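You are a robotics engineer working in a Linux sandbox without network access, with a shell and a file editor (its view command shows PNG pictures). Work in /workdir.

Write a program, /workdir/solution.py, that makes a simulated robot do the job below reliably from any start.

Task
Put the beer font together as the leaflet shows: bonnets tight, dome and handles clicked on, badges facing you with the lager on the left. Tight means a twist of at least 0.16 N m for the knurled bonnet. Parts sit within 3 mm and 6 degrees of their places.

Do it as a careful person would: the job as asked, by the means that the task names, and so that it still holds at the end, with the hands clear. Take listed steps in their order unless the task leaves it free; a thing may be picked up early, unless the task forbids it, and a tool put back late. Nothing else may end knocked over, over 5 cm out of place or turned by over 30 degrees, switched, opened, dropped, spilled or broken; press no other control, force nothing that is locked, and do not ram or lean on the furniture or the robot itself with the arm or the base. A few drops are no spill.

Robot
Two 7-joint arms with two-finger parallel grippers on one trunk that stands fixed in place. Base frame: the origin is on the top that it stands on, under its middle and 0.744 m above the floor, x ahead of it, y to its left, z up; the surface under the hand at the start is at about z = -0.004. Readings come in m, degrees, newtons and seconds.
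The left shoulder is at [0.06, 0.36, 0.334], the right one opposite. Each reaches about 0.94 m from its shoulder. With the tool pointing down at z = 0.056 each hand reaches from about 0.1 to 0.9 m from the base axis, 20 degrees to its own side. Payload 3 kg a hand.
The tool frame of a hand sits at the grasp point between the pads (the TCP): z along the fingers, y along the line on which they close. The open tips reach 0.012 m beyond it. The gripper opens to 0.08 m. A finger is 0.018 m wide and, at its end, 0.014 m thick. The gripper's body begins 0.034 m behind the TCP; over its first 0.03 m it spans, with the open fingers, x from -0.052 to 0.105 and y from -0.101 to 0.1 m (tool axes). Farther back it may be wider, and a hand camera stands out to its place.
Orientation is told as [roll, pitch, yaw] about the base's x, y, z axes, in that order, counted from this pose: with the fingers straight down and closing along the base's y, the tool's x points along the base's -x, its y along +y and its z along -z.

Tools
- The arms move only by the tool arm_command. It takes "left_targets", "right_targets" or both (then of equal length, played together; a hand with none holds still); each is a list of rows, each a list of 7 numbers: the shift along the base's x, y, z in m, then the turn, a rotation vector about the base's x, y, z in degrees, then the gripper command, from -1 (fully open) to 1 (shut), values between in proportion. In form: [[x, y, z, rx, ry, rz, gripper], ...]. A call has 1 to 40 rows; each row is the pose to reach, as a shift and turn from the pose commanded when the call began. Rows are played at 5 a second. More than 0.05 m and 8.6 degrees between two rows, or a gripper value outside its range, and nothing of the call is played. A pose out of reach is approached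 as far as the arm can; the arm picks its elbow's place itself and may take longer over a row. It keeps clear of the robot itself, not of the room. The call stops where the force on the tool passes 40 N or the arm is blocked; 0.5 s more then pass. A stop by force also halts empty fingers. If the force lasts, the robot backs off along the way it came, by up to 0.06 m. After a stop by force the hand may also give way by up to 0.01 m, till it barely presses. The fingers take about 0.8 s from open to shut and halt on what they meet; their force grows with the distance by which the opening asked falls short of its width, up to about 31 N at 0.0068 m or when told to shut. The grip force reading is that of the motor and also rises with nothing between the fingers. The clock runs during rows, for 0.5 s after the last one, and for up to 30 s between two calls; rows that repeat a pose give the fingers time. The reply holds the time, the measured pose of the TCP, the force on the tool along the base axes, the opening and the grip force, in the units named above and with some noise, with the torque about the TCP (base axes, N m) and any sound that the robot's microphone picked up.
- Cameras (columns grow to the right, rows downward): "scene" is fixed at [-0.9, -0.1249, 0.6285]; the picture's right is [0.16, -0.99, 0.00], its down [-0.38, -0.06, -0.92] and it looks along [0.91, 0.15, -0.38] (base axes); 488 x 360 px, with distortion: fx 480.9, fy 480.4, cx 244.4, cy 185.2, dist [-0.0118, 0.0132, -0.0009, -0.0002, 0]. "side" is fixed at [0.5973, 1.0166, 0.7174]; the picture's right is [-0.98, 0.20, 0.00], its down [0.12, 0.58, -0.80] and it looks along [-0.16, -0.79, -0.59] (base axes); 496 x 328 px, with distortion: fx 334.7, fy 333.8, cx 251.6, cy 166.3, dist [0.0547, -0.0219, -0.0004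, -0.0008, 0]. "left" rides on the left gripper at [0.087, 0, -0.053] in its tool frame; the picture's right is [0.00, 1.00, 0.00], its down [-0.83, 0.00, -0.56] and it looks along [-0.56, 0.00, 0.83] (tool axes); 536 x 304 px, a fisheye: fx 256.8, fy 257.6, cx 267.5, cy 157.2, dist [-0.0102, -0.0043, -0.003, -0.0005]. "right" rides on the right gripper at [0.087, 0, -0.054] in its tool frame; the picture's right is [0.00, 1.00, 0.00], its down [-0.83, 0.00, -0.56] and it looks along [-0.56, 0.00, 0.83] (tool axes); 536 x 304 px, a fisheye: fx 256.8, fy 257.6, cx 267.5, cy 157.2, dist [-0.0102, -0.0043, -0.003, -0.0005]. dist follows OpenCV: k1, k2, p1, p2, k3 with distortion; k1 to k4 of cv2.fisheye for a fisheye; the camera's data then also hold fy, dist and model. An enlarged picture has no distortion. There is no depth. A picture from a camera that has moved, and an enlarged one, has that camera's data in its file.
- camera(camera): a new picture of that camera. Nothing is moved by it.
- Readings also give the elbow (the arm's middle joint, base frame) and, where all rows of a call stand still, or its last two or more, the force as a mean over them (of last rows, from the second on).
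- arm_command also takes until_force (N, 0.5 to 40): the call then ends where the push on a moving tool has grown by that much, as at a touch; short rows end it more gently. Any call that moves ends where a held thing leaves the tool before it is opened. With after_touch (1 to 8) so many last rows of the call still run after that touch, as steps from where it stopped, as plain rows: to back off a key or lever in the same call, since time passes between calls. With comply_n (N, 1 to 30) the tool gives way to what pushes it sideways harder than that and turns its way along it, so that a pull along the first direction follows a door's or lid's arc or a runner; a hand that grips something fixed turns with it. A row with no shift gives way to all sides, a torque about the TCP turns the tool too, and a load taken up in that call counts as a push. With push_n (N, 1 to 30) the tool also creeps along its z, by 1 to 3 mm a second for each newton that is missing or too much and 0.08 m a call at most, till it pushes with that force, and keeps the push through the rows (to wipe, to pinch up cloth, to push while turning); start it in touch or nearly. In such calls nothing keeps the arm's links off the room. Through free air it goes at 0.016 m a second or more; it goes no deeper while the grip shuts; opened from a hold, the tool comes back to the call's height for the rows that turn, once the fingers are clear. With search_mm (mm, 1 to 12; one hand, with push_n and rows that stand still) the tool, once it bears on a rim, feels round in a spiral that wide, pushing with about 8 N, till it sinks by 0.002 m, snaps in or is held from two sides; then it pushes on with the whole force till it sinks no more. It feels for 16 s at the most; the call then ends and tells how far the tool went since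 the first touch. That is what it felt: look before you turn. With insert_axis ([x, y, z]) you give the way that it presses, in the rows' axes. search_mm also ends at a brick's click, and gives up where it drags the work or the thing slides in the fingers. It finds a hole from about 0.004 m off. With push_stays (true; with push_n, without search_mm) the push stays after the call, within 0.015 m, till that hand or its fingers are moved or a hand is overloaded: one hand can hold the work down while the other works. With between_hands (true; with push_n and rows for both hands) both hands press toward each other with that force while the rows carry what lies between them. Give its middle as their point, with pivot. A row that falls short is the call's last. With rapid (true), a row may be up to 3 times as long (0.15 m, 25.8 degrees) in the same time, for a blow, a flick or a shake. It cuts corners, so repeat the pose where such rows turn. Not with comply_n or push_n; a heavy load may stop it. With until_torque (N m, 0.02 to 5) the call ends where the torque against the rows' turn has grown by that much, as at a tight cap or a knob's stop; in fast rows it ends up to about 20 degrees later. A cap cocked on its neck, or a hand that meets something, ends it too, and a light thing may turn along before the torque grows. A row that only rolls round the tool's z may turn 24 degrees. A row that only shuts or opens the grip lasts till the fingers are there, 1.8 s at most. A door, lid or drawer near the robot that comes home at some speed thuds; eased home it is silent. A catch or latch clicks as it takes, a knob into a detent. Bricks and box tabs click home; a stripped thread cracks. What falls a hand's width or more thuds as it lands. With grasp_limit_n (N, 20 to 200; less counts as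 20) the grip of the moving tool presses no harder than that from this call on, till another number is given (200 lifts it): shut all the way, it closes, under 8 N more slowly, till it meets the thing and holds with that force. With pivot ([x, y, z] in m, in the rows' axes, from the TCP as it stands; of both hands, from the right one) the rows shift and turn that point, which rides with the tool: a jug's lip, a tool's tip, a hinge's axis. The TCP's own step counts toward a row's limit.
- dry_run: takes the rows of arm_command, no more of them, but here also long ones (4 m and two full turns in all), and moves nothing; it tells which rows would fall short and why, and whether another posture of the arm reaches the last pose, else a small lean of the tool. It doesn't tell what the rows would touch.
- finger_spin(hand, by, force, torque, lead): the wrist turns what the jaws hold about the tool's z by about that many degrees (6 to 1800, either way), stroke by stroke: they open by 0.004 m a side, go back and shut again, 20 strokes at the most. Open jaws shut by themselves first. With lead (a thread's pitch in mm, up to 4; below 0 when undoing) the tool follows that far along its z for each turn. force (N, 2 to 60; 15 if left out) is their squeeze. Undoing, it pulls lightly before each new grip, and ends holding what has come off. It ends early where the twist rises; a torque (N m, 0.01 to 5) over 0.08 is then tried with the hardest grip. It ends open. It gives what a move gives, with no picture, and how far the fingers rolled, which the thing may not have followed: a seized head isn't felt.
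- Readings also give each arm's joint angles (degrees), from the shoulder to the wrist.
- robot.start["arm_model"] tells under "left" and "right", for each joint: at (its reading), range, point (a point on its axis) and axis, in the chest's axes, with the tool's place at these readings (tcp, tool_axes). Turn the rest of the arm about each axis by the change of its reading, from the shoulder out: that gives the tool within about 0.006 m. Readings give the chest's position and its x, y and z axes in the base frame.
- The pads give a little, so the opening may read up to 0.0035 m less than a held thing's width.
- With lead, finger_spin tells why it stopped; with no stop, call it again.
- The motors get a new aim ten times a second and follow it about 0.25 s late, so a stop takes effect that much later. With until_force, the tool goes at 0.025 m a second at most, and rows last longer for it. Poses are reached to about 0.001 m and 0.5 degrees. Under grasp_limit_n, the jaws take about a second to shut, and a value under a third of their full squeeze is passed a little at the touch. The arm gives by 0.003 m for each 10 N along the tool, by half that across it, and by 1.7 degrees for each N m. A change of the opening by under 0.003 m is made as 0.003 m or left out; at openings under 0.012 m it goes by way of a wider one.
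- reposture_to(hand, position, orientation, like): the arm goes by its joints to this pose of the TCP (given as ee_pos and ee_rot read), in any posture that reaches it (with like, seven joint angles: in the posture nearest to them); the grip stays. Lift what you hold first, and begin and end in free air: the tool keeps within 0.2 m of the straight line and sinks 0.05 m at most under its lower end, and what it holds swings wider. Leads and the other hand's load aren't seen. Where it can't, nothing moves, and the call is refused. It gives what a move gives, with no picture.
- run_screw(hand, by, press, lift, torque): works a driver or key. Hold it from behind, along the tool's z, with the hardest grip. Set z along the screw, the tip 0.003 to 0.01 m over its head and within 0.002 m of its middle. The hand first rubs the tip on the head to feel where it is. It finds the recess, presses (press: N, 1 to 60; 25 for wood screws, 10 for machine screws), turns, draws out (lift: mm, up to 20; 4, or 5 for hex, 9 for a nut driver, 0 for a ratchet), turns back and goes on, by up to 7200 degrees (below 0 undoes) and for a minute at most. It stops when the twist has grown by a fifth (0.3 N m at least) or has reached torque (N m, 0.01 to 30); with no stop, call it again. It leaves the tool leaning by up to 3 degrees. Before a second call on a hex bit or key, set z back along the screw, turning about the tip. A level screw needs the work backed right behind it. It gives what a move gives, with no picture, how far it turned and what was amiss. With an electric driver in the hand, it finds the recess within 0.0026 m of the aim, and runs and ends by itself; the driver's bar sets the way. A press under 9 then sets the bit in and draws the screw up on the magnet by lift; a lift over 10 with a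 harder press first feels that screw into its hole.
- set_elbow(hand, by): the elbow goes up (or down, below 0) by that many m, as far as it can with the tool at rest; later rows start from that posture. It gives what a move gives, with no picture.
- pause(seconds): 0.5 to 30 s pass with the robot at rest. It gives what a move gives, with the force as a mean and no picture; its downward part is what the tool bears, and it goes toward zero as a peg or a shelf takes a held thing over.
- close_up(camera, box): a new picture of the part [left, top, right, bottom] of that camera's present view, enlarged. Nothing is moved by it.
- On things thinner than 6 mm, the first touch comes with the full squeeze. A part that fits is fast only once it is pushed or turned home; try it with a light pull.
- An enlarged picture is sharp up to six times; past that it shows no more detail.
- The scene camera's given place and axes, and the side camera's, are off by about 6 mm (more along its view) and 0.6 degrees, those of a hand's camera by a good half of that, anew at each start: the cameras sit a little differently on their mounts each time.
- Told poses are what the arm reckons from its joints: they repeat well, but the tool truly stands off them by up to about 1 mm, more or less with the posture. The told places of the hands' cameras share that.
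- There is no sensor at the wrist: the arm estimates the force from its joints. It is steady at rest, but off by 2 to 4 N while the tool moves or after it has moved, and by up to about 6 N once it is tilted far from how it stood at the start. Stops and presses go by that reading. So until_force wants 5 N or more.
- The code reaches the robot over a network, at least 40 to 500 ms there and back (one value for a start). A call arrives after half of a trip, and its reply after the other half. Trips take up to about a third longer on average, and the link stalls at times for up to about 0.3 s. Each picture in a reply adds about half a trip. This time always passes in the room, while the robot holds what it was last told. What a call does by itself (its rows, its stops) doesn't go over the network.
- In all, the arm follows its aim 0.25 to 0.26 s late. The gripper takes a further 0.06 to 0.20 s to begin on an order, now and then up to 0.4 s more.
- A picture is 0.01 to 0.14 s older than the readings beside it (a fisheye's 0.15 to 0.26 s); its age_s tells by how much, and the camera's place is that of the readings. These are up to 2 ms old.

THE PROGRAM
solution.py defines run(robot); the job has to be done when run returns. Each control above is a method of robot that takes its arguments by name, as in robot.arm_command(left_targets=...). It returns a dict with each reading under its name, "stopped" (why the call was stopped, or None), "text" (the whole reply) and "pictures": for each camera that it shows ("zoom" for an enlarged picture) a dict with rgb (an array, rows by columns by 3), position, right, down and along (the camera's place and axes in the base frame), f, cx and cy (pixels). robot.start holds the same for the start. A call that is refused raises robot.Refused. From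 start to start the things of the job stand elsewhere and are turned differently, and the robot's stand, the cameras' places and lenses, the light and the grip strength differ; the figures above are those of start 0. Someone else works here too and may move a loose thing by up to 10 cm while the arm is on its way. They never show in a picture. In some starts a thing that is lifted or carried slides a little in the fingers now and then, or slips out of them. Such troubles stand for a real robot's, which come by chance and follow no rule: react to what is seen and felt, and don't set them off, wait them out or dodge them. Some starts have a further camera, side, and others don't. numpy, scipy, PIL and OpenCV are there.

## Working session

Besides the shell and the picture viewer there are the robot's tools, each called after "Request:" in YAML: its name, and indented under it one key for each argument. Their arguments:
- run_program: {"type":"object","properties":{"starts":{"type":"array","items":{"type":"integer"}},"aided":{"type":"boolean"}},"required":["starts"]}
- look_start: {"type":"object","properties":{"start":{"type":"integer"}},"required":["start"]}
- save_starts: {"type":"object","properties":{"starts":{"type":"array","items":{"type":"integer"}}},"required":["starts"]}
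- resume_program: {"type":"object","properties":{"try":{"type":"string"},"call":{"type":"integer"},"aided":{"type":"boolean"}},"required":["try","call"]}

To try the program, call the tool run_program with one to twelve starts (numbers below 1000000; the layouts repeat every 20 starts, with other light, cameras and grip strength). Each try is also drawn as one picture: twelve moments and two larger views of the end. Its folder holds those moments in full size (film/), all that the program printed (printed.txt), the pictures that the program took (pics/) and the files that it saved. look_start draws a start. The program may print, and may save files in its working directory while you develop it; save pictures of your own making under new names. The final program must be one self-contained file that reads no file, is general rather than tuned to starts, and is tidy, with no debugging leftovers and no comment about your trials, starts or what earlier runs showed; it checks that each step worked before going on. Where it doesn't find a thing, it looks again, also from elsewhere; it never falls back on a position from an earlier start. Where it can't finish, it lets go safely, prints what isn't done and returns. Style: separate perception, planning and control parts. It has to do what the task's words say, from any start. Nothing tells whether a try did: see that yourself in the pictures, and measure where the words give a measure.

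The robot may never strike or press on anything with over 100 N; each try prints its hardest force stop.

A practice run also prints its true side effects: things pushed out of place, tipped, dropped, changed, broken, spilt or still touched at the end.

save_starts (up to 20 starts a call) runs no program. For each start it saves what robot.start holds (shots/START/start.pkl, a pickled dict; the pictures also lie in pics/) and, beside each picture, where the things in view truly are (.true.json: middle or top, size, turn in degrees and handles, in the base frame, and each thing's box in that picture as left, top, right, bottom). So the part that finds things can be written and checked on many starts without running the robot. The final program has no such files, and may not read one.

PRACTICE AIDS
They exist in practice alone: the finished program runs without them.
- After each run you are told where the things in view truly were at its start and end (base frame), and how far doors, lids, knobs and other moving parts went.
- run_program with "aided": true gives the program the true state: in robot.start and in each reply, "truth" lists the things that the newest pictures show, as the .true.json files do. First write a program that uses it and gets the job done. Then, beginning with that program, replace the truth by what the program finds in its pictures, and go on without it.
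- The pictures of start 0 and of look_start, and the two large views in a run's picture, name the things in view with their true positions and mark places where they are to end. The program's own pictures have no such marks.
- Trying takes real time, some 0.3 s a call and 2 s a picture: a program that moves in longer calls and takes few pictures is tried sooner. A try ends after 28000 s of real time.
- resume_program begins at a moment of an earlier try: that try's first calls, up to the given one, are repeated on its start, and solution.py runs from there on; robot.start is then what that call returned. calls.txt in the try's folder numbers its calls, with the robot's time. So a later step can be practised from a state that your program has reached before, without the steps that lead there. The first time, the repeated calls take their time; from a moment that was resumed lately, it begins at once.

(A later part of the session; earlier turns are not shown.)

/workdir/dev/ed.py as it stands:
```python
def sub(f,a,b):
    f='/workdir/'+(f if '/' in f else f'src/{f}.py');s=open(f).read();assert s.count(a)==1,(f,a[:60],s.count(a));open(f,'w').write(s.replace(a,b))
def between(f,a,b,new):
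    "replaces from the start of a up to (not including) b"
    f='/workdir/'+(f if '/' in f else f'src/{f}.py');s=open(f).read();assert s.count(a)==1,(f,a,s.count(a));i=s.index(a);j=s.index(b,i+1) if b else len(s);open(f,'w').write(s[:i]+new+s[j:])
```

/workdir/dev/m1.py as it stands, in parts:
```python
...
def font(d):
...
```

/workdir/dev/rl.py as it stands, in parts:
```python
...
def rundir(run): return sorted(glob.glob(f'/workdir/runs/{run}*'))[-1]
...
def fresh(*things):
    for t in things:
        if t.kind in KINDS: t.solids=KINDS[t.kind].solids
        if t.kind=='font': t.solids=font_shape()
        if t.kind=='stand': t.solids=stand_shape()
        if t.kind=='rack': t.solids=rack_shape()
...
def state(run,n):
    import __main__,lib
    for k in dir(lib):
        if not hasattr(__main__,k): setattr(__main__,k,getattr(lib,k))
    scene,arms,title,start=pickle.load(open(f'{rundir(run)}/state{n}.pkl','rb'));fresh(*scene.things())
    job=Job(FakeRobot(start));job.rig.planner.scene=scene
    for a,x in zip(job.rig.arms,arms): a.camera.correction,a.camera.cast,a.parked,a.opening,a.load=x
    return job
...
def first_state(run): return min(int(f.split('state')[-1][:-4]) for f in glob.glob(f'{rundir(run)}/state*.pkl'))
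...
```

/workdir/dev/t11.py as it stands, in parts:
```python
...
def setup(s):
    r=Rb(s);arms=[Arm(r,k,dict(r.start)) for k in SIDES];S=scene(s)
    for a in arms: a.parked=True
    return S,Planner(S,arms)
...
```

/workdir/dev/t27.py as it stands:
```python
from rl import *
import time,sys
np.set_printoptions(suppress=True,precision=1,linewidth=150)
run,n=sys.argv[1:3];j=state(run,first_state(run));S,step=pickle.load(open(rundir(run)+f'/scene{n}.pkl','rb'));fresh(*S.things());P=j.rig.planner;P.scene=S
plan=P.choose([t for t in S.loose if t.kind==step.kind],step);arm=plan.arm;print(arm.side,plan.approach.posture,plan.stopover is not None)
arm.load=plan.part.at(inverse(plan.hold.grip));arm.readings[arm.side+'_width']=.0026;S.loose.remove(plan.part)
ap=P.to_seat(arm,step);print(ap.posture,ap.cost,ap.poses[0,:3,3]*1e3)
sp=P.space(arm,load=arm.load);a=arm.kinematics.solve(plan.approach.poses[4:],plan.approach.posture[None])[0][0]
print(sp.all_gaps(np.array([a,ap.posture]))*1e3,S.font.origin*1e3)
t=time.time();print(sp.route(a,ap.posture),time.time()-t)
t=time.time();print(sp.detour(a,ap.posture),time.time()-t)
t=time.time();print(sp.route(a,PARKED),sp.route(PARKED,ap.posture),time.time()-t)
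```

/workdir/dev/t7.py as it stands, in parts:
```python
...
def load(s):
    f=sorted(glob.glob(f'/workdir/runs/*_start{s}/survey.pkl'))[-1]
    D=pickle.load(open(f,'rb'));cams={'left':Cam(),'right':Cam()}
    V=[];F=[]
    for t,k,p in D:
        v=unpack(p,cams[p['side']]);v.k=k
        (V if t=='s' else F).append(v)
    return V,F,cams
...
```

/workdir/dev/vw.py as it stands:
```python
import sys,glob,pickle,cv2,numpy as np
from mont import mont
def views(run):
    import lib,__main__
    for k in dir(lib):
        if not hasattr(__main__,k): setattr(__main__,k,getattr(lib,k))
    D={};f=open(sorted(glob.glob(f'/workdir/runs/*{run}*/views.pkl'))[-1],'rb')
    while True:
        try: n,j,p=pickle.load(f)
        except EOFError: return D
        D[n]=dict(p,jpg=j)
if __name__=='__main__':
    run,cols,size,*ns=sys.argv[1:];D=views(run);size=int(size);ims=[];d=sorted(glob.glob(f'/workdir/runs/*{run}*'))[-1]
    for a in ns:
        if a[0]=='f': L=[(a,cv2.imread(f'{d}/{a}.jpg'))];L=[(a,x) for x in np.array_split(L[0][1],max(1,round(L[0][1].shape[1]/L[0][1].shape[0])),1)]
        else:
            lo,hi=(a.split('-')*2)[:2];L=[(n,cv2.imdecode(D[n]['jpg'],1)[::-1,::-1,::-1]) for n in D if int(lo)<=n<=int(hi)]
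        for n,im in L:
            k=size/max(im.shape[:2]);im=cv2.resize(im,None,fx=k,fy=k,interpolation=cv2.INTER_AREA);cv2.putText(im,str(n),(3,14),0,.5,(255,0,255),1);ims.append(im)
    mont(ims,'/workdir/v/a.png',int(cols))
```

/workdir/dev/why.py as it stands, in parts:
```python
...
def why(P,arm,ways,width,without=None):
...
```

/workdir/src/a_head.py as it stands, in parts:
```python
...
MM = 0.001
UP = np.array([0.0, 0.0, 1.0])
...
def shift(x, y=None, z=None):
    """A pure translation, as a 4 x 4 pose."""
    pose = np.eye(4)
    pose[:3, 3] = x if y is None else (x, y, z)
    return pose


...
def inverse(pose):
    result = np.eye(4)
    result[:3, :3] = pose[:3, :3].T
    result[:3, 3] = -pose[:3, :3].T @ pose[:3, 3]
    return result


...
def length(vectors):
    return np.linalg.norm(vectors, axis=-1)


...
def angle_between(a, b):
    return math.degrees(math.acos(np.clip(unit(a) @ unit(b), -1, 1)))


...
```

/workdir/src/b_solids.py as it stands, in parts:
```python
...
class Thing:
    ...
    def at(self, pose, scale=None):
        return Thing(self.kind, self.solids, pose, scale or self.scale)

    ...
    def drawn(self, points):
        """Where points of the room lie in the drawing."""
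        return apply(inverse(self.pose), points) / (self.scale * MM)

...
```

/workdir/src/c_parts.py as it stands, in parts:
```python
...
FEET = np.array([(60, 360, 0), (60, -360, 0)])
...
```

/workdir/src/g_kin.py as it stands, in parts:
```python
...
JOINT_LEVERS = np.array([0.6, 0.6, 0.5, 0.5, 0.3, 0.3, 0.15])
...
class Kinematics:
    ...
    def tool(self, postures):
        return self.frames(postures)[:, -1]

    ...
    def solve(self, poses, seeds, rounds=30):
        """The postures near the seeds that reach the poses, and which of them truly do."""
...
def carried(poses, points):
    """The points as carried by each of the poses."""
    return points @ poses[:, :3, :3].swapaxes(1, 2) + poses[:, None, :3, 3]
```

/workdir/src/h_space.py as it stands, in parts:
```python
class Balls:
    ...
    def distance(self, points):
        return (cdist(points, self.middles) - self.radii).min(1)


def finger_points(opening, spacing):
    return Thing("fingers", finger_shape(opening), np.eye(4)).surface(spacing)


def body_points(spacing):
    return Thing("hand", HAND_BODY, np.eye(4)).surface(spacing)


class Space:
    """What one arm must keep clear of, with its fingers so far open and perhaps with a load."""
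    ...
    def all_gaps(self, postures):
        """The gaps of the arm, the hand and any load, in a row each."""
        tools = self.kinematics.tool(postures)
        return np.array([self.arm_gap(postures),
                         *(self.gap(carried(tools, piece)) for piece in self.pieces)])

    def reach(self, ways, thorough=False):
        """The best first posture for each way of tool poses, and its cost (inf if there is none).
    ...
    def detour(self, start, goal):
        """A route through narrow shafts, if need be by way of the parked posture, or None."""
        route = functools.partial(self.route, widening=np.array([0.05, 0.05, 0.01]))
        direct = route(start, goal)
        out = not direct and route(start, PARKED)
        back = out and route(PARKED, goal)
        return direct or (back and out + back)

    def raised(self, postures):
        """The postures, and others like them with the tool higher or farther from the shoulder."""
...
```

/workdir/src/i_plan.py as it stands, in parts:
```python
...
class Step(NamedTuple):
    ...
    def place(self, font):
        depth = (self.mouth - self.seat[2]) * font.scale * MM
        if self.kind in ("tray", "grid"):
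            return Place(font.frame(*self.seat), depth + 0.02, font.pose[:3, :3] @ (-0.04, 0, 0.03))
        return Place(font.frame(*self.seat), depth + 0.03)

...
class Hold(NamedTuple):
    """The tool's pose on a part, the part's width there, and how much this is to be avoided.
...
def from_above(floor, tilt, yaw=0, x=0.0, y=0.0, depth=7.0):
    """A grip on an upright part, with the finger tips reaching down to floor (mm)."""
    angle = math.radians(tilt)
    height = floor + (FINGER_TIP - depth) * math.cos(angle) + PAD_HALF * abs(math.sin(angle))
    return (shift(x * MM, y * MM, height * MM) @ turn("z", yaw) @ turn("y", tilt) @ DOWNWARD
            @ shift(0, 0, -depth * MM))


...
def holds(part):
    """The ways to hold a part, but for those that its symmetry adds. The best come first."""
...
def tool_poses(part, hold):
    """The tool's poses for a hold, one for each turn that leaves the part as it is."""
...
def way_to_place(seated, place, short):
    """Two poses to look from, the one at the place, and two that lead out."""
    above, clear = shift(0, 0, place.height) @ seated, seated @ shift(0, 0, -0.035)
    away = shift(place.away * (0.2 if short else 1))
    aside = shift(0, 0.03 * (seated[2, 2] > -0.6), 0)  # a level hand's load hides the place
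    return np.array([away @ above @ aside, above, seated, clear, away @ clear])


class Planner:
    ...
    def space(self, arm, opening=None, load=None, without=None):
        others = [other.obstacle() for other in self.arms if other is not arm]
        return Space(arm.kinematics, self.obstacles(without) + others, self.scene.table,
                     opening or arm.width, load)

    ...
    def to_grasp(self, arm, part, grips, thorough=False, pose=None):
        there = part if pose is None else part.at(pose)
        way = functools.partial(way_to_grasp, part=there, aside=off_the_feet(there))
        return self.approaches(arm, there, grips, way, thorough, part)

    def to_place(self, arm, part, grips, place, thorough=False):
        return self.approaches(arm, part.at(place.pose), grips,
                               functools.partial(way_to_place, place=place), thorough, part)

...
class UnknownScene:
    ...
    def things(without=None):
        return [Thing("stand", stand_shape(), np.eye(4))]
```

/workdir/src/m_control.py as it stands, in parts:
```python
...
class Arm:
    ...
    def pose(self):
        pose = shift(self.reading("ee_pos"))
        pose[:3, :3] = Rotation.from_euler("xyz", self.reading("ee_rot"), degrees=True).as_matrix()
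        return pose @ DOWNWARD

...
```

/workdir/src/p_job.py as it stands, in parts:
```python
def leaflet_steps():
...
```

```bash
cd /workdir/dev; ls ../runs/030_start19/scene*.pkl | head -3; cat >> t27.py <<'E'
K=arm.kinematics;T=K.tool(ap.posture)[0];q=ap.posture
for z in np.arange(0,.4,.04):
    q,ok=K.solve((shift(0,0,z)@T)[None],q[None]);q=q[0];print(round(z,2),ok,q,sp.all_gaps(q[None]).T*1e3)
sp0=P.space(arm);
for o,lo,hi in sp.obstacles:
    s1=Space(K,[o],-1,0.003,arm.load);g=s1.all_gaps(np.array([ap.posture,q]))
    if g.min()<0.03: print(getattr(o,'kind','arm'),g.T*1e3)
E
python t27.py 030_start20 93 | tail -n +8;  python t27.py 030_start19 $(ls ../runs/030_start19/scene??.pkl | head -1 | sed 's/.*scene//; s/.pkl//')
```

```text
../runs/030_start19/scene144.pkl
../runs/030_start19/scene188.pkl
../runs/030_start19/scene221.pkl
[array([ 70.9,  61.7, -20.4,  50.8,  19. ,  70.1, -35.7]), array([ 34. ,  29.2, -17.7,  53.7,  11.8,  98.8, -24.2]), array([ -3.2,  11.5, -11. ,  79. ,   7.1,  90.4, -15.5]), array([-80., -12.,   0., 112.,   0.,  80.,   0.])] None 2.790884494781494
0.0 [ True] [112.9  45.1 -40.5 111.2  44.8  40.8   4.2] [[13.8 23.7 26. ]]
0.04 [ True] [115.7  40.8 -44.3 112.6  41.2  43.8   6.2] [[ 6.3 17.8 39. ]]
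0.08 [ True] [118.5  36.7 -48.1 113.2  37.4  47.    8.4] [[ 6.9 11.1  0. ]]
0.12 [ True] [121.3  32.8 -51.9 113.1  33.5  50.4  10.7] [[10.4 -5.9  0. ]]
0.16 [ True] [123.9  29.1 -55.4 112.3  29.6  54.1  13.1] [[ 17.  -16.7   0. ]]
0.2 [ True] [126.4  25.6 -58.7 110.7  25.8  58.1  15.4] [[ 17.4 -18.5  24.3]]
0.24 [ True] [128.6  22.5 -61.5 108.3  22.3  62.4  17.6] [[ 15.7 -18.2  40. ]]
0.28 [ True] [130.2  19.9 -63.6 105.1  19.3  67.   19.5] [[ 12.9 -10.1  40. ]]
0.32 [ True] [131.2  17.9 -65.2 101.1  17.1  72.   21. ] [[20.  12.9 40. ]]
0.36 [ True] [131.3  16.8 -66.   96.1  15.7  77.4  22. ] [[26.1 22.5 40. ]]
font [[25.5 24.7 26. ]
 [40.  40.  40. ]]
stand [[13.8 40.  40. ]
 [40.  40.  40. ]]
berth [[33.6 23.7 40. ]
 [40.  40.  40. ]]
arm [[17.  40.  40. ]
 [26.1 22.5 40. ]]
left [-62.5  12.5  47.1 150.7 156.6 -23.    4.7] False
[-30.  -26.2 105.1 161.6  67.8  27.4 -83.5] 1.631723542609983 [233.7  79.1  74.5]
[[40.  40. ]
 [40.  20.5]
 [40.  40. ]] [425.7  62.7  -7.5]
None 4.113411903381348
None 7.882444858551025
[array([-69.3,   1.1,  22.1, 131.5,  76.5,  29.3,   4.6]), array([-80., -12.,   0., 112.,   0.,  80.,   0.])] None 3.7102160453796387
0.0 [ True] [-30.  -26.2 105.1 161.6  67.8  27.4 -83.5] [[40.  20.5 40. ]]
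0.04 [ True] [ -9.8 -25.9  81.9 164.5  55.3  31.7 -74.4] [[40.  20.5 25.7]]
0.08 [ True] [  1.1 -34.6  68.7 164.7  51.8  42.3 -72.3] [[40.  24.6 17.5]]
0.12 [ True] [  5.8 -42.4  60.6 163.7  48.3  52.  -71. ] [[40.  36.1 10.3]]
0.16 [ True] [  7.8 -48.3  54.4 161.7  44.3  60.3 -70. ] [[40. 40. 13.]]
0.2 [ True] [  8.4 -52.3  49.2 158.7  40.4  67.5 -69.1] [[40. 40. 40.]]
0.24 [ True] [  8.2 -54.7  44.8 154.9  36.8  73.9 -68.5] [[40. 40. 40.]]
0.28 [ True] [  7.6 -55.9  41.1 150.4  33.6  79.7 -67.9] [[40. 40. 40.]]
0.32 [ True] [  6.8 -56.   38.  145.3  30.8  85.  -67.4] [[40. 40. 40.]]
0.36 [ True] [  5.9 -55.2  35.5 139.6  28.5  89.9 -66.9] [[40. 40. 40.]]
font [[40.  20.5 40. ]
 [40.  40.  40. ]]
```

```bash
cd /workdir/dev; ls -t *.py | head -60 | tr '\n' ' '; grep -l "choose" *.py; cat $(grep -l "true.json" *.py | xargs ls -t | head -2) | head -90
```

```text
t27.py t34.py t33.py t32.py t31.py t30.py dbg.py t28.py e4.py e3.py t26.py e2.py t25.py ed.py e1.py t24.py t23.py t22.py t21.py t20b.py t20.py t19.py rl.py t18.py t17.py x5.py t16.py t15.py t12.py x4.py t14.py t13.py t11.py x3.py t10.py tm.py why.py map.py x2.py xb.py x1.py tr.py vw.py t8.py lib.py t7.py m5.py m4.py t9.py t6.py e5.py t5.py m3.py m2.py m1.py t4.py t3.py cv.py base.py t2.py dbg.py
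t11.py
t27.py
import pickle,json,glob,numpy as np,cv2
from mont import mont
def proj(p,P):
    L=(np.array(P)-p['position'])@np.column_stack([p['right'],p['down'],p['along']])
    K=np.array([[p['f'],0,p['cx']],[0,p['fy'],p['cy']],[0,0,1]])
    return cv2.fisheye.projectPoints(L.reshape(-1,1,3),np.zeros(3),np.zeros(3),K,np.array(p['dist'],float))[0].reshape(-1,2)
rows={};tiles={}
for d in sorted(glob.glob('../shots/*')):
    S=pickle.load(open(d+'/start.pkl','rb'))
    for cam in ('left','right'):
        p=S['pictures'][cam];im=p['rgb'].astype(np.float32);T=json.load(open(f'{d}/pics/000_{cam}.true.json'));T=T['things'] if isinstance(T,dict) else T
        ee=np.array(S[cam+'_ee_pos'])
        px=proj(p,[ee+np.array([-8.8,s*(51.5),-z])*1e-3 for s in (1,-1) for z in (-2,0,2)])
        W=[]
        for u,v in px.round().astype(int):
            w=im[v,u-14:u+15];sat=np.ptp(w,1)/w.max(1) if 0 else (w.max(1)-w.min(1))/w.max(1);ok=w.max(1)>100
            if ok.any(): W.append(w[ok][np.argsort(sat[ok])[2:3]].mean(0))
        W=5+np.nanmedian(W,0);cast=W/W.max();light=np.clip(np.percentile(im[:220,60:480,0],70),110,190)
        for t in T:
            k=next((k for k in ('seal','dome','lager','cider','piston','handle','grid','bonnet','tray') if k in t['name']),None)
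            if not k: continue
            c=np.array(t['centre']);c[2]=t['foot_top_z'][1]-.003 if k not in('handle','grid','tray') else c[2]-.005
            u,v=proj(p,[c])[0].round().astype(int)
            if not(30<u<500 and 8<v<200): continue
            w=im[v-4:v+5,u-4:u+5].reshape(-1,3);r,g,b=((5+w)/cast).T;f=np.stack([np.log(r/g),np.log(g/b),np.maximum(r,g)/light],1)
            key={'seal':f[:,0],'dome':f[:,0]*0+f[:,2]*0+np.abs(np.arange(81)-40)*-1,'lager':f[:,1],'cider':-f[:,0],'piston':f[:,2],'bonnet':f[:,2]}.get(k,-f[:,2])
            sel=np.argsort(-key)[:8];rows.setdefault(k,[]).append((*np.median(f[sel],0),int(d.split('/')[-1])));tiles.setdefault(k,[]).append(im[v-8:v+8,u-8:u+8])
pickle.dump((rows,tiles),open('t22.pkl','wb'))
im=np.full((900,1000,3),255,np.uint8);X=lambda a,b:(int(400+a*300),int(750-b*280))
for a in np.arange(-1,2.1,.5): cv2.line(im,X(a,-1),X(a,3),(220,220,220));cv2.putText(im,str(a),X(a,-.45),0,.5,(0,0,0))
for b in np.arange(-.5,2.6,.5): cv2.line(im,X(-2,b),X(3,b),(220,220,220));cv2.putText(im,str(b),X(-1.3,b),0,.5,(0,0,0))
for k,c in dict(seal=(0,0,255),dome=(30,90,160),lager=(0,200,230),cider=(0,150,0),piston=(255,150,0),handle=(0,0,0),grid=(120,0,120)).items():
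    for r in rows.get(k,[]): cv2.circle(im,X(*r[:2]),2,c,-1)
for (a,b),c in ((((0.68,9),(-.6,.6)),(0,0,255)),(((.38,1.1),(.05,1.7)),(30,90,160)),(((.1,.7),(.55,9)),(0,200,230)),(((-9,-.03),(.2,9)),(0,150,0)),(((-.15,.19),(-.15,.21)),(255,150,0)),(((-.25,.3),(-.3,.3)),(0,0,0))): cv2.rectangle(im,X(a[0],b[0]),X(a[1],b[1]),c)
cv2.imwrite('../v/a.png',im);print({k:len(v) for k,v in rows.items()})
import json,glob,pickle,sys
def things(s):
    T={}
    for f in glob.glob(f'/workdir/shots/{s}/pics/*.true.json'):
        for t in json.load(open(f))['things']:
            T[(t['name'],tuple(t['centre']))]=t
    return sorted(T.values(),key=lambda t:t['name'])
if __name__=='__main__':
  import collections
  R=collections.defaultdict(list)
  for s in range(20):
    d=pickle.load(open(f'shots/{s}/start.pkl','rb'))
    print(s,d['left_ee_pos'],d['right_ee_pos'],d['left_ee_rot'],[(c,p['rgb'].shape[:2],p['f'],p.get('model')) for c,p in d['pictures'].items() if c in('left',)], [round(float(x),3) for x in d['pictures']['left']['position']-d['left_ee_pos']], d['pictures']['left']['along'],d['arm_model']['left']['point'][0])
    for t in things(s):
        R[t['name']].append((s,t))
  for n,l in R.items():
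    if 'candle' in n: continue
    print(n, sorted(set(tuple(t['size']) for s,t in l)), set(k for s,t in l for k in t))
    print('; '.join(f"{s}:{t['centre'][0]:.2f},{t['centre'][1]:.2f},{t['centre'][2]*1000:.0f} y{t['yaw']:.0f}"+(f" t{t['tilt']}" if t.get('tilt') else '') for s,t in l))
```

```bash
cd /workdir/dev; cat t11.py; ls ../runs/*/state6?.pkl ../runs/*/state7?.pkl 2>/dev/null | tr '\n' ' '; ls *.pkl
```

```text
from t7 import *
import time,sys
from tab import things
class Rb:
    def __init__(s,n): s.start=pickle.load(open(f'../shots/{n}/start.pkl','rb'))
def scene(s):
    pose,sc,_=pickle.load(open(f'cal{s}.pkl','rb'));L=pickle.load(open(f'sc{s}.pkl','rb'))
    S=Scene.__new__(Scene);S.font=Thing('font',font_shape(),pose,sc);S.stand=Thing("stand", stand_shape(), np.eye(4))
    S.beyond=Thing("beyond", [Block((330, 900), (-900, 900), (0, 270))], pose)
    S.rack=Thing('rack',rack_shape(),*L[0][1:]);S.leaflets=[Thing('leaflet',leaflet_shape(),*L[1][1:])]
    S.loose=[Thing(k,KINDS[k].solids,p,c) for k,p,c in L[2:]];S.fitted={}
    S.loose=[t for t in S.loose if min(length(t.ball()[0]-x['centre']) for x in things(s) if t.kind in x['name'])<.03]
    S.ground=[c for t in (S.font,S.rack,*S.leaflets) for c in t.corners()]+[(0.1,0.4,0),(0.1,-0.4,0)]+[t.origin for t in S.loose]
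    return S
def tilt(h): return round(angle_between(h.grip[:3,2],-UP)*np.sign(h.grip[2,0]+1e-9))
def setup(s):
    r=Rb(s);arms=[Arm(r,k,dict(r.start)) for k in SIDES];S=scene(s)
    for a in arms: a.parked=True
    return S,Planner(S,arms)
if __name__=='__main__':
  for s in map(int,sys.argv[1:]):
    S,P=setup(s);out=f'{s}: '
    ST=leaflet_steps();tr=Thing('tray',tray_shape(),S.font.frame(*ST[0].seat),S.font.scale)
    for p in list(S.loose):
        if p.kind!='tray' and tr.distance(p.surface(.005)).min()<.006:
            c,pl=P.to_shift(p,[x for x in ST if x.kind==p.kind][0].place(S.font));out+=f'BLOCK {p.kind} {c:.1f}; '
            if pl: S.loose.remove(p);S.loose.append(p.at(pl.stopover.pose))
    for st in ST:
      for _ in range(3):
        t=time.time();ps=[p for p in S.loose if p.kind==st.kind]
        if not ps: break
        c=P.choose(ps,st);t=time.time()-t
        if c:
            p,a,h,g,so=c;pl=P.to_place(a,p,[Hold(h.grip,h.width)],so or st.place(S.font),True)[0]
            if g.cost+pl.cost+h.cost>1.5 or so or t>4: out+=f'{st.kind[:4]} {a.side[0]} t{tilt(h)} {h.cost:.1f}+{g.cost:.1f}+{pl.cost:.1f} {t:.0f}s'+(f' ->{so.pose[:2,3].round(2)}' if so else '')+'; '
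            if so: S.loose.remove(p);S.loose.append(p.at(so.pose));continue
        else: p=ps[0];out+=f'{st.kind} NONE {t:.0f}s; '
        S.loose.remove(p);S.fitted[st]=p.at(S.font.frame(*st.seat));break
    print(out,flush=True)
../runs/012_start9/state66.pkl ../runs/017_start2/state66.pkl ../runs/018_start11/state67.pkl ../runs/018_start12/state67.pkl ../runs/020_start12/state67.pkl ../runs/025_start12/state78.pkl ../runs/026_start13/state66.pkl ../runs/026_start14/state66.pkl ../runs/026_start15/state66.pkl ../runs/029_start16/state66.pkl ../runs/029_start17/state66.pkl ../runs/029_start18/state66.pkl ../runs/030_start17/state66.pkl ../runs/030_start19/state67.pkl ../runs/030_start20/state66.pkl ../runs/030_start21/state66.pkl cal0.pkl
cal1.pkl
cal10.pkl
cal2.pkl
cal3.pkl
cal4.pkl
cal5.pkl
cal6.pkl
cal7.pkl
cal8.pkl
cal9.pkl
d1.pkl
d2.pkl
m1.pkl
m2.pkl
sc0.pkl
sc1.pkl
sc10.pkl
sc2.pkl
sc3.pkl
sc4.pkl
sc5.pkl
sc6.pkl
sc7.pkl
sc8.pkl
sc9.pkl
t20.pkl
t22.pkl
```

```bash
cd /workdir/dev; python - <<'E'
from ed import *
between('h_space','''    def route(self''','''        random = np.random.default_rng(len(avoid))''','''    def least_gaps(self, postures):
        """The gaps to keep close by these postures: a little less than they have, if that is little."""
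        gaps = self.all_gaps(postures)
        return np.minimum(gaps - np.clip(np.abs(gaps) / 2, 0.0005, 0.002), 0.008)

    def passable(self, start, goal, clear):
        """Whether the joints can move straight between two postures, through clear ones only."""
        postures = np.linspace(start, goal, int(length((goal - start) * JOINT_LEVERS) / 0.8) + 3)
        track = self.kinematics.tool(postures)[:, :3, 3]
        return (track[:, 2].min() > track[[0, -1], 2].min() - 0.035
                and length(track - np.linspace(track[0], track[-1], len(track))).max() < 0.16
                and clear(postures[1::6]).all() and clear(postures).all())

    def route(self, start, goal, avoid=()):
        """Postures that lead from start to goal in straight moves of the joints, or None.

        The gaps that it keeps grow from either end.
        """
        kinematics = self.kinematics
        ends = np.array([start, goal])
        end_points, end_gaps = kinematics.tool(ends)[:, :3, 3], self.least_gaps(ends)[:, None]

        def clear(postures):
            growth = 0.12 * cdist(kinematics.tool(postures)[:, :3, 3], end_points)
            return (self.all_gaps(postures) > np.minimum((end_gaps + growth).min(2), 0.025)).all(0)

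        def passable(a, b):
            return (all(np.abs(np.concatenate([a, b]) - move).max() > 3 for move in avoid)
                    and self.passable(a, b, clear))

        if passable(start, goal):
            return [goal]
''')
between('h_space','''    def detour(self''','''    def raised(''','''    def detour(self, start, goal):
        """A route that threads its way out of one narrow place and into another, or None."""
        way_in = self.way_out(goal)
        way_out = way_in and self.way_out(start)
        between = way_out and self.route(way_out[-1], way_in[-1])
        return between and way_out[1:] + between + way_in[-2::-1]

    def way_out(self, start):
        """Postures that lead from the start up into open air, or None.

        It gropes in small steps from the places that it has reached, the highest and least tried
        ones first.
        """
        random, least = np.random.default_rng(0), self.least_gaps(start[None])

        def clear(postures):
            return (self.all_gaps(postures) > least).all(0)

        paths, priority = {(): [start]}, {(): 0.0}
        for _ in range(150):
            cells = (sorted(priority, key=priority.get, reverse=True)[:8] * 64)[:64]
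            origins = np.array([paths[cell][-1] for cell in cells])
            steps = random.normal(0, 0.7, origins.shape) * random.uniform(0.3, 1, (64, 1))
            ends = np.clip(origins + steps / JOINT_LEVERS, *self.kinematics.limits)
            tools, gaps = self.kinematics.tool(ends), self.all_gaps(ends)
            free = (gaps > least).all(0) & clear((origins + ends) / 2)
            for origin, end, tool, gap, good in zip(cells, ends, tools, gaps.min(0), free):
                priority[origin] -= 0.004
                cell = (*np.round(tool[:3, 3] / 0.03), *np.round(2 * tool[:3, 1]), round(gap / 0.01))
                if good and cell not in paths:
                    paths[cell], priority[cell] = paths[origin] + [end], tool[2, 3] + 4 * gap
                    if tool[2, 3] > self.table + 0.34 and gap > 0.03:
                        return self.straightened(paths[cell], clear)
        return None

    def straightened(self, path, clear):
        """A path without those postures that straight moves can leave out."""
        kept = [0]
        while kept[-1] < len(path) - 1:
            onward = range(min(kept[-1] + 12, len(path) - 1), kept[-1] + 1, -1)
            kept.append(next((index for index in onward
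                              if self.passable(path[kept[-1]], path[index], clear)), kept[-1] + 1))
        return [path[index] for index in kept]

''')
E
sed -i '/^K=arm.kin/,$d' t27.py; cat >> t27.py <<'E'
t=time.time();w=sp.way_out(ap.posture);print(time.time()-t)
if w:
    for q in w: print(q,arm.kinematics.tool(q)[0,:3,3]*1e3,sp.all_gaps(q[None]).T*1e3)
E
python t27.py 030_start20 93 | cut -c1-200 & python t27.py 030_start19 67 | cut -c1-200 >/tmp/o; wait; cat /tmp/o
```

```text
right [ 70.7  65.7 -19.7  50.8  19.6  66.2 -35.9] False
[112.9  45.1 -40.5 111.2  44.8  40.8   4.2] 3.101174885667847 [235.7 219.2  53.3]
[[40.  13.8]
 [40.  23.7]
 [40.  26. ]] [338.4  99.9  -4.3]
None 3.220592975616455
None 19.3853600025177
[array([ 70.9,  61.7, -20.4,  50.8,  19. ,  70.1, -35.7]), array([ 34. ,  29.2, -17.7,  53.7,  11.8,  98.8, -24.2]), array([ -3.2,  11.5, -11. ,  79. ,   7.1,  90.4, -15.5]), array([-80., -12.,   0., 
19.74938988685608
left [-62.5  12.5  47.1 150.7 156.6 -23.    4.7] False
[-30.  -26.2 105.1 161.6  67.8  27.4 -83.5] 1.631723542609983 [233.7  79.1  74.5]
[[40.  40. ]
 [40.  20.5]
 [40.  40. ]] [425.7  62.7  -7.5]
None 3.885291337966919
[array([-51.6,  12.1,  46.2, 138.6, 145.1,  -4.2,  29.6]), array([-53.8,   3.6,  46.8, 126.7, 134.9,  10.3,  51. ]), array([-57.6,   0.2,  45.2, 122.6, 131.9,  15.7,  55.4]), array([ -23.5,  -16.8,   
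[array([-69.3,   1.1,  22.1, 131.5,  76.5,  29.3,   4.6]), array([-80., -12.,   0., 112.,   0.,  80.,   0.])] None 3.7022902965545654
3.0979700088500977
[-30.  -26.2 105.1 161.6  67.8  27.4 -83.5] [233.7  79.1  74.5] [[40.  20.5 40. ]]
[-21.3 -21.3 106.5 161.6  58.6  17.3 -98.4] [193.5  32.2  87.8] [[33.1 40.  40. ]]
[-19.9 -19.9 104.7 147.1  57.8   7.9 -90.9] [ 200.1 -121.6  187.2] [[29.3 40.  40. ]]
[ -23.5  -16.8   98.   134.3   49.2   -0.6 -117.7] [ 286.1 -203.6  333.9] [[40.  40.  31.5]]
```

```bash
cd /workdir/dev; cat > t35.py <<'E'
from rl import *
import time,sys
np.set_printoptions(suppress=True,precision=0,linewidth=150)
run,n=sys.argv[1:3];j=state(run,first_state(run));S,step=pickle.load(open(rundir(run)+f'/scene{n}.pkl','rb'));fresh(*S.things());P=j.rig.planner;P.scene=S
part=[t for t in S.loose if t.kind==step.kind][0];H=holds(part)
for arm in P.arms:
    for h,a,g in zip(H,P.to_place(arm,part,H,step.place(S.font),True),P.to_grasp(arm,part,H,True)):
        if a.cost<99: print(arm.side,round(angle_between(h.grip[:3,2],-UP)*np.sign(h.grip[2,0]+1e-9)),h.grip[:3,3]*1e3,round(h.cost,1),round(a.cost,1),round(g.cost,1),a.posture,S.font.drawn(a.poses[2,:3,3]))
arm=P.arms[0];sp=P.space(arm,without=part);pl=step.place(S.font)
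for tilt in (0,15,30,45,55,-15,-30,-45):
  for way in (90,-90):
    for T in tool_poses(part.at(pl.pose),Hold(from_above(8.5, tilt, way, 43.7),.003)):
        if S.font.drawn(T[:3,3])[0]>-100: continue
        W=way_to_place(T,pl,False);q,c=sp.reach(W[None],True);q2,c2=sp.reach(way_to_place(T,pl,True)[None],True)
        print(tilt,way,sp.gap(carried(W,body_points(.014)))*1e3,sp.gap(carried(W,finger_points(.01,.005)))*1e3,q[0],'%.1f %.1f'%(c[0],c2[0]))
E
python t35.py 030_start20 93
```

```text
right 0 [44.  0. 21.] -0.0 3.2 2.1 [ 111.   44.  -38.  111.   42.   40. -175.] [-149.    0.   27.]
right 0 [44.  0. 21.] -0.0 3.1 1.3 [112.  45. -40. 111.  44.  40.   5.] [-149.    0.   27.]
0 90 [ 0. 23. 23. 21.  0.] [40. 28.  4. 39. 40.] [0. 0. 0. 0. 0. 0. 0.] inf inf
0 -90 [ 0. 23. 23. 21.  0.] [40. 28.  4. 39. 40.] [0. 0. 0. 0. 0. 0. 0.] inf inf
15 90 [0. 0. 0. 0. 0.] [40. 28.  4. 38. 40.] [0. 0. 0. 0. 0. 0. 0.] inf inf
15 -90 [0. 0. 0. 0. 0.] [40. 28.  4. 38. 40.] [   6.   12.    4.  160. -148.  -21. -160.] 2.4 2.8
30 90 [0. 0. 0. 0. 0.] [40. 28.  4. 34. 40.] [0. 0. 0. 0. 0. 0. 0.] inf inf
30 -90 [1. 0. 0. 0. 0.] [40. 28.  4. 34. 40.] [0. 0. 0. 0. 0. 0. 0.] inf 3.6
45 90 [0. 0. 9. 4. 0.] [40. 28.  4. 29. 40.] [0. 0. 0. 0. 0. 0. 0.] inf 2.1
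45 -90 [0. 0. 9. 4. 6.] [40. 28.  4. 29. 40.] [0. 0. 0. 0. 0. 0. 0.] inf 1.8
55 90 [ 0.  5.  4. 22.  0.] [40. 28.  4. 24. 40.] [  8. -72. 124. 171.  58.  50. -88.] 3.0 1.1
55 -90 [ 0.  5.  4. 22.  9.] [40. 28.  4. 24. 40.] [ 36.   5. -33. 170.  43.  61.   3.] 1.7 1.3
-15 90 [0. 0. 0. 0. 0.] [40. 28.  4. 38. 40.] [   9.   12.    1.  160. -146.  -21.   18.] 2.4 2.8
-15 -90 [0. 0. 0. 0. 0.] [40. 28.  4. 38. 40.] [0. 0. 0. 0. 0. 0. 0.] inf 4.7
-30 90 [1. 0. 0. 0. 0.] [40. 28.  4. 34. 40.] [0. 0. 0. 0. 0. 0. 0.] inf 3.7
-30 -90 [0. 0. 0. 0. 0.] [40. 28.  4. 34. 40.] [114.  22. -27. 163. 139. -21. -11.] 2.6 2.4
-45 90 [  0.   0. -11.   4.   6.] [40. 28.  4. 29. 40.] [0. 0. 0. 0. 0. 0. 0.] inf 1.9
-45 -90 [  0.   0. -11.   4.   0.] [40. 28.  4. 29. 40.] [0. 0. 0. 0. 0. 0. 0.] inf 2.1
```

```bash
cd /workdir/dev; cat > t36.py <<'E'
from t11 import *
np.set_printoptions(suppress=True,precision=0,linewidth=150)
for s in map(int,sys.argv[1:]):
    S,P=setup(s);step=leaflet_steps()[0];print(s,S.font.origin*1e3,S.font.scale)
    part=[t for t in S.loose if t.kind=='tray'][0];z=part.scale
    L=[(t,o,w) for t in (0,10,20,30,40,48) for o in (-25,0,25,40) for w in (90,-90)]
    H=[Hold(from_above(8.5*z,t,w,43.7*z,o*np.sign(w)),.0027) for t,o,w in L]
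    for arm in P.arms:
        for l,h,a in zip(L,H,P.to_place(arm,part,H,step.place(S.font),True)):
            if a.cost<5:
                own=part.at(inverse(h.grip)).distance(body_points(.005)).min()*1e3
                t=time.time();w=a.cost<3.5 and P.space(arm,.003,part.at(inverse(h.grip)),part).way_out(a.posture)
                print(' ',arm.side,l,round(a.cost,1),a.posture,S.font.drawn(a.poses[2,:3,3]),'own %.0f'%own,w and len(w),'%.0fs'%(time.time()-t),flush=True)
E
(python t36.py 0 7 > /tmp/o & python t36.py 6; wait; cat /tmp/o)
```

```text
6 [342.  82.  -3.] 1.0591910723574396
  left (10, -25, -90) 4.2 [  48.   16.  -28.  161. -122.  -19. -178.] [-149.  -22.   27.] own 28 False 0s
  left (40, 40, -90) 3.1 [-67.  -7.  79. 168.  46.  54.   7.] [-149.   42.   29.] own 11 4 2s
  left (48, 25, -90) 2.6 [-65.   7.  70. 167.  33.  52.  15.] [-149.   29.   29.] own 2 4 2s
  left (48, 40, -90) 1.9 [ 82.  16. -72. 163.  51.  68.  -1.] [-149.   43.   29.] own 5 4 3s
  right (0, 0, 90) 3.1 [ 114.   45.  -42.  113.   45.   41. -174.] [-149.    0.   26.] own 31 None 19s
  right (0, 0, -90) 3.3 [115.  45. -43. 112.  47.  41.   5.] [-149.    0.   26.] own 31 None 19s
  right (10, -25, -90) 3.3 [110.  42. -39. 111.  42.  51.   7.] [-149.  -22.   27.] own 28 6 17s
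0 [338. 101.  -4.] 1.0061727294211704
  left (40, 40, -90) 4.2 [-51.  -4.  59. 170.  44.  51.   9.] [-149.   44.   30.] own 12 False 0s
  left (48, 25, -90) 3.0 [ 56.   3. -50. 168.  43.  57.   7.] [-149.   30.   29.] own 6 5 3s
  left (48, 40, 90) 3.3 [ 62.   8.  11. 168. -63.  51.  -4.] [-149.  -45.   29.] own 6 5 9s
  left (48, 40, -90) 2.0 [ 38.   4. -35. 166.  41.  58.   7.] [-149.   45.   29.] own 6 5 3s
  right (0, 0, 90) 3.2 [ 111.   44.  -38.  111.   42.   40. -174.] [-149.   -0.   27.] own 32 None 19s
  right (0, 0, -90) 3.2 [111.  44. -39. 111.  43.  40.   5.] [-149.   -0.   27.] own 32 7 14s
  right (10, -25, 90) 3.5 [ 109.   44.  -35.  113.   39.   26. -172.] [-149.   24.   28.] own 29 None 18s
  right (10, -25, -90) 3.4 [104.  41. -32. 110.  36.  49.   9.] [-149.  -24.   28.] own 29 None 18s
  right (48, 40, 90) 2.5 [  72.   30.    7.  126. -120.   34.  -31.] [-149.  -45.   29.] own 6 5 6s
7 [266.  68.  -2.] 1.0491818950651022
```

```bash
cd /workdir/dev; sed -i 's/for t in (0,10,20,30,40,48) for o in (-25,0,25,40)/for t in (35,48,58,68) for o in (40,55,70,80)/; s/a.cost<5:/a.cost<7:/; s/w=a.cost<3.5/w=a.cost<2/' t36.py; (python t11.py 7 0 6 > /tmp/o & python t36.py 7; wait; cat /tmp/o)
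```

```text
7 [266.  68.  -2.] 1.0491818950651022
7: tray NONE 5s; grid r t28 1.1+1.3+3.1 13s; seal NONE 2s; bonn r t10 1.2+1.0+1.0 7s; seal NONE 1s; pist r t-110 6.9+3.9+1.5 20s ->[ 0.35 -0.04]; pist l t-60 2.1+0.6+1.0 11s; bonn l t0 0.0+1.0+2.2 2s; dome l t0 0.0+3.0+0.5 2s; lage l t30 1.6+0.7+0.3 0s; cide l t15 1.3+1.1+0.3 1s; hand r t-45 2.3+0.3+0.2 6s; hand l t-75 2.0+0.6+1.2 12s; 
0: tray l t0 -0.0+0.2+0.2 6s ->[0.49 0.33]; tray r t0 -0.0+1.3+3.2 3s; grid l t10 0.4+2.0+0.1 14s ->[0.46 0.42]; grid l t-10 0.8+0.0+4.8 13s; seal l t-10 1.9+1.0+1.0 16s; seal r t-10 1.9+3.4+0.6 21s; bonn r t-10 1.9+0.7+0.8 1s; cide l t30 1.6+0.5+0.3 0s; hand l t-75 2.0+0.1+0.2 2s; hand l t90 2.8+1.6+2.0 31s; 
6: tray l t0 -0.0+0.3+0.2 8s ->[ 0.43 -0.09]; tray r t0 -0.0+0.0+3.4 2s; bonn r t0 0.0+0.3+1.4 3s; seal r t-20 3.8+2.1+0.6 21s; bonn l t0 0.0+0.3+2.1 3s; cide l t30 1.6+1.1+0.3 0s; hand l t75 2.0+0.1+0.1 2s; hand l t-75 2.0+1.9+1.7 33s; 
```

```bash
cd /workdir/dev; cat map.py why.py
```

```text
from t11 import *
ims=[]
for s in map(int,sys.argv[1:]):
    S=scene(s);k=420;im=np.full((400,500,3),255,np.uint8)
    px=lambda P:np.stack([250-P[:,1]*k,310-P[:,0]*k],1).astype(np.int32)
    for t in S.things():
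        if t.kind=='beyond':continue
        for so in t.solids:
            cv2.polylines(im,[cv2.convexHull(px(t.point(apply(so.pose,so.surface(8)))))],True,(0,0,200) if t in S.loose else (120,120,120),1)
        if t in S.loose: cv2.putText(im,t.kind[:2],tuple(px(t.ball()[0][None])[0]+5),0,.35,(200,0,0),1)
    cv2.putText(im,str(s),(5,15),0,.6,(0,0,0),1);ims.append(im)
mont(ims,'../v/a.png',3)
from t11 import *
def why(P,arm,ways,width,without=None):
    out={};sp=P.space(arm,without=without);F=finger_points(width+.004,.005);B=body_points(.014)
    for w in ways:
        r=None
        for nm,pts,least,idx in (('F',F,.0008,(2,1,3)),('B',B,.004,(2,0,1,3,4))):
            for i in idx:
                q=apply(w[i],pts)
                if r is None and sp.gap(q[None])[0]<=least:
                    r=f'{nm}{i}:'+min([(o.distance(q).min(),getattr(o,'kind','arm')) for o,_,_ in sp.obstacles]+[(q[:,2].min()-sp.table,'table')])[1]
        if r is None: r='ok' if np.isfinite(sp.reach(w[None],True)[1][0]) else 'arm'
        out[r]=out.get(r,0)+1
    return out
if __name__=='__main__':
  for a in sys.argv[1:]:
    s,title=a.split(':');s=int(s);S,P=setup(s)
    for st in leaflet_steps():
        ps=[p for p in S.loose if p.kind==st.kind]
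        if title in st.title: break
        if ps: S.loose.remove(ps[0]);S.fitted+=[ps[0].at(S.font.frame(*st.seat))]*(st.seat[2]>100)
    print(s,st.title,'font',S.font.origin,round(heading(S.font.pose[:3,0])),S.font.scale,[(p.ball()[0],S.font.drawn(p.ball()[0]).round(),p.axis.round(2)) for p in ps])
    H=holds(ps[0])
    def agg(rs):
        o={}
        for r in rs:
            for k,v in r.items(): o[k]=o.get(k,0)+v
        return dict(sorted(o.items(),key=lambda kv:-kv[1]))
    for arm in P.arms:
        for p in ps:
            if any(np.isfinite(x.cost) for a2 in P.arms for x in P.to_grasp(a2,p,H)): print('  fine');continue
            print('  ',arm.side[0],'grasp',agg(why(P,arm,np.array([way_to_grasp(g,p,True) for g in tool_poses(p,h) if g[2,2]<0 and abs(g[2,1])<.55]),h.width,p) for h in H))
```

```bash
cd /workdir/dev; python map.py 0 6 7; cp ../v/a.png ../v/b.png; cat > t37.py <<'E'
from why import *
np.set_printoptions(suppress=True,precision=0,linewidth=150)
for s in map(int,sys.argv[1:]):
    S,P=setup(s);step=leaflet_steps()[0];print(s,S.font.origin*1e3,S.font.scale,np.degrees(np.arctan2(S.font.pose[1,0],S.font.pose[0,0])))
    print('left foot in font',S.font.drawn(FEET[0]*MM),'right',S.font.drawn(FEET[1]*MM),'mast',S.font.drawn(np.zeros(3)))
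    part=[t for t in S.loose if t.kind=='tray'][0];z=part.scale;pl=step.place(S.font)
    for t in (0,20,35,48,60):
      for o in (0,40,70):
        h=Hold(from_above(8.5*z,t,90,43.7*z,o),.0027);h2=Hold(from_above(8.5*z,t,-90,43.7*z,-o),.0027)
        print(t,o,[why(P,arm,np.array([way_to_place(g,pl,True) for g in tool_poses(part.at(pl.pose),hh) if S.font.drawn(g[:3,3])[0]<-100]),.003,part) for arm in P.arms for hh in (h,h2)])
E
python t37.py 7
```

```text
7 [266.  68.  -2.] 1.0491818950651022 -40.109283443408124
left foot in font [-329.   86.    2.] right [ 113. -439.    2.] mast [-152. -213.    2.]
0 0 [{'B0:berth': 1}, {'B0:berth': 1}, {'B0:berth': 1}, {'B0:berth': 1}]
0 40 [{'B2:font': 1}, {'B2:berth': 1}, {'B2:font': 1}, {'B2:berth': 1}]
0 70 [{'B2:font': 1}, {'B2:berth': 1}, {'B2:font': 1}, {'B2:berth': 1}]
20 0 [{'B2:font': 1}, {'B2:berth': 1}, {'B2:font': 1}, {'B2:berth': 1}]
20 40 [{'B2:font': 1}, {'B2:berth': 1}, {'B2:font': 1}, {'B2:berth': 1}]
20 70 [{'B0:font': 1}, {'B2:berth': 1}, {'B0:font': 1}, {'B2:berth': 1}]
35 0 [{'B2:font': 1}, {'B2:berth': 1}, {'B2:font': 1}, {'B2:berth': 1}]
35 40 [{'B0:font': 1}, {'B2:berth': 1}, {'B0:font': 1}, {'B2:berth': 1}]
35 70 [{'B2:stand': 1}, {'B2:berth': 1}, {'B2:stand': 1}, {'B2:berth': 1}]
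48 0 [{'B0:font': 1}, {'B2:berth': 1}, {'B0:font': 1}, {'B2:berth': 1}]
48 40 [{'B2:stand': 1}, {'B2:berth': 1}, {'B2:stand': 1}, {'B2:berth': 1}]
48 70 [{'B2:stand': 1}, {'B2:berth': 1}, {'B2:stand': 1}, {'B2:berth': 1}]
60 0 [{'B2:font': 1}, {'B2:berth': 1}, {'B2:font': 1}, {'B2:berth': 1}]
60 40 [{'B2:stand': 1}, {'B2:berth': 1}, {'B2:stand': 1}, {'B2:berth': 1}]
60 70 [{'B2:stand': 1}, {'B2:berth': 1}, {'B2:stand': 1}, {'B2:berth': 1}]
```

View /workdir/v/b.png

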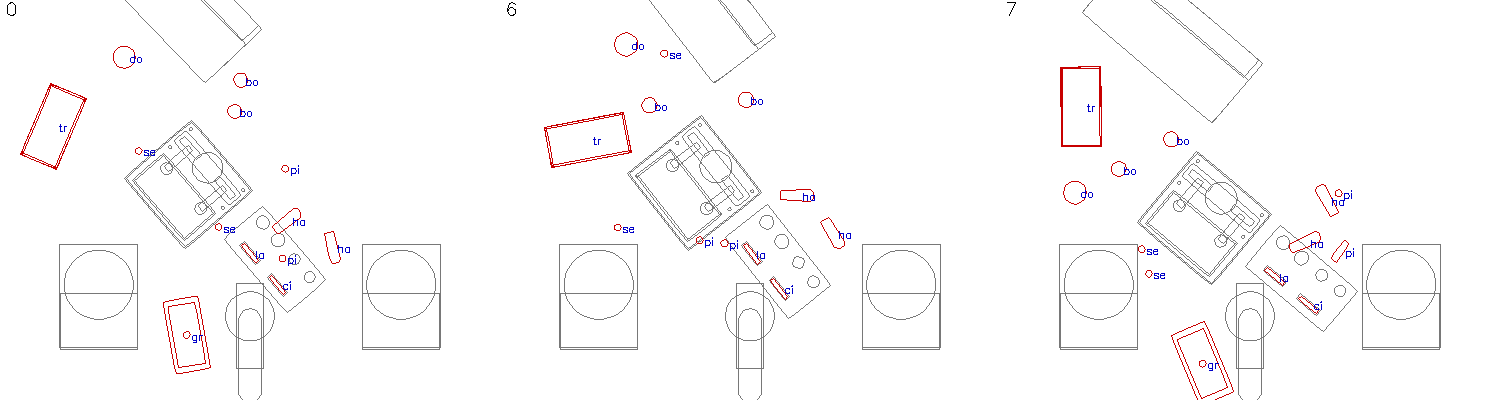

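```bash
cd /workdir/dev; sed -i 's/\[0\]<-100/[0]>-100/; s/for t in (0,20,35,48,60)/for t in (20,35,48,60)/; s/for o in (0,40,70)/for o in (40,55,70)/' t37.py; python t37.py 7 0
```

```text
7 [266.  68.  -2.] 1.0491818950651022 -40.109283443408124
left foot in font [-329.   86.    2.] right [ 113. -439.    2.] mast [-152. -213.    2.]
20 40 [{'B2:font': 1}, {'B2:font': 1}, {'B2:font': 1}, {'B2:font': 1}]
20 55 [{'B2:font': 1}, {'B2:font': 1}, {'B2:font': 1}, {'B2:font': 1}]
20 70 [{'B2:font': 1}, {'B2:font': 1}, {'B2:font': 1}, {'B2:font': 1}]
35 40 [{'B2:font': 1}, {'B2:font': 1}, {'B2:font': 1}, {'B2:font': 1}]
35 55 [{'B2:font': 1}, {'B2:font': 1}, {'B2:font': 1}, {'B2:font': 1}]
35 70 [{'B2:font': 1}, {'B2:font': 1}, {'B2:font': 1}, {'B2:font': 1}]
48 40 [{'B2:font': 1}, {'B2:font': 1}, {'B2:font': 1}, {'B2:font': 1}]
48 55 [{'B2:font': 1}, {'B2:font': 1}, {'B2:font': 1}, {'B2:font': 1}]
48 70 [{'B2:font': 1}, {'B2:font': 1}, {'B2:font': 1}, {'B2:font': 1}]
60 40 [{'B2:font': 1}, {'B2:font': 1}, {'B2:font': 1}, {'B2:font': 1}]
60 55 [{'B2:font': 1}, {'B2:font': 1}, {'B2:font': 1}, {'B2:font': 1}]
60 70 [{'B2:font': 1}, {'B2:lager badge': 1}, {'B2:font': 1}, {'B2:lager badge': 1}]
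0 [338. 101.  -4.] 1.0061727294211704 -49.24778939974183
left foot in font [-376.  -41.    4.] right [ 167. -509.    4.] mast [-143. -320.    4.]
20 40 [{'B2:font': 1}, {'B2:font': 1}, {'B2:font': 1}, {'B2:font': 1}]
20 55 [{'B2:font': 1}, {'B2:font': 1}, {'B2:font': 1}, {'B2:font': 1}]
20 70 [{'B2:font': 1}, {'B2:font': 1}, {'B2:font': 1}, {'B2:font': 1}]
35 40 [{'B2:font': 1}, {'B2:font': 1}, {'B2:font': 1}, {'B2:font': 1}]
35 55 [{'B2:font': 1}, {'B2:font': 1}, {'B2:font': 1}, {'B2:font': 1}]
35 70 [{'B2:font': 1}, {'B2:font': 1}, {'B2:font': 1}, {'B2:font': 1}]
48 40 [{'B2:font': 1}, {'B2:font': 1}, {'B2:font': 1}, {'B2:font': 1}]
48 55 [{'B2:font': 1}, {'B2:font': 1}, {'B2:font': 1}, {'B2:font': 1}]
48 70 [{'B2:font': 1}, {'B2:font': 1}, {'B2:font': 1}, {'B2:font': 1}]
60 40 [{'B2:font': 1}, {'B2:font': 1}, {'B2:font': 1}, {'B2:font': 1}]
60 55 [{'B2:font': 1}, {'B2:font': 1}, {'B2:font': 1}, {'B2:font': 1}]
60 70 [{'B2:font': 1}, {'B2:font': 1}, {'B2:font': 1}, {'B2:font': 1}]
```

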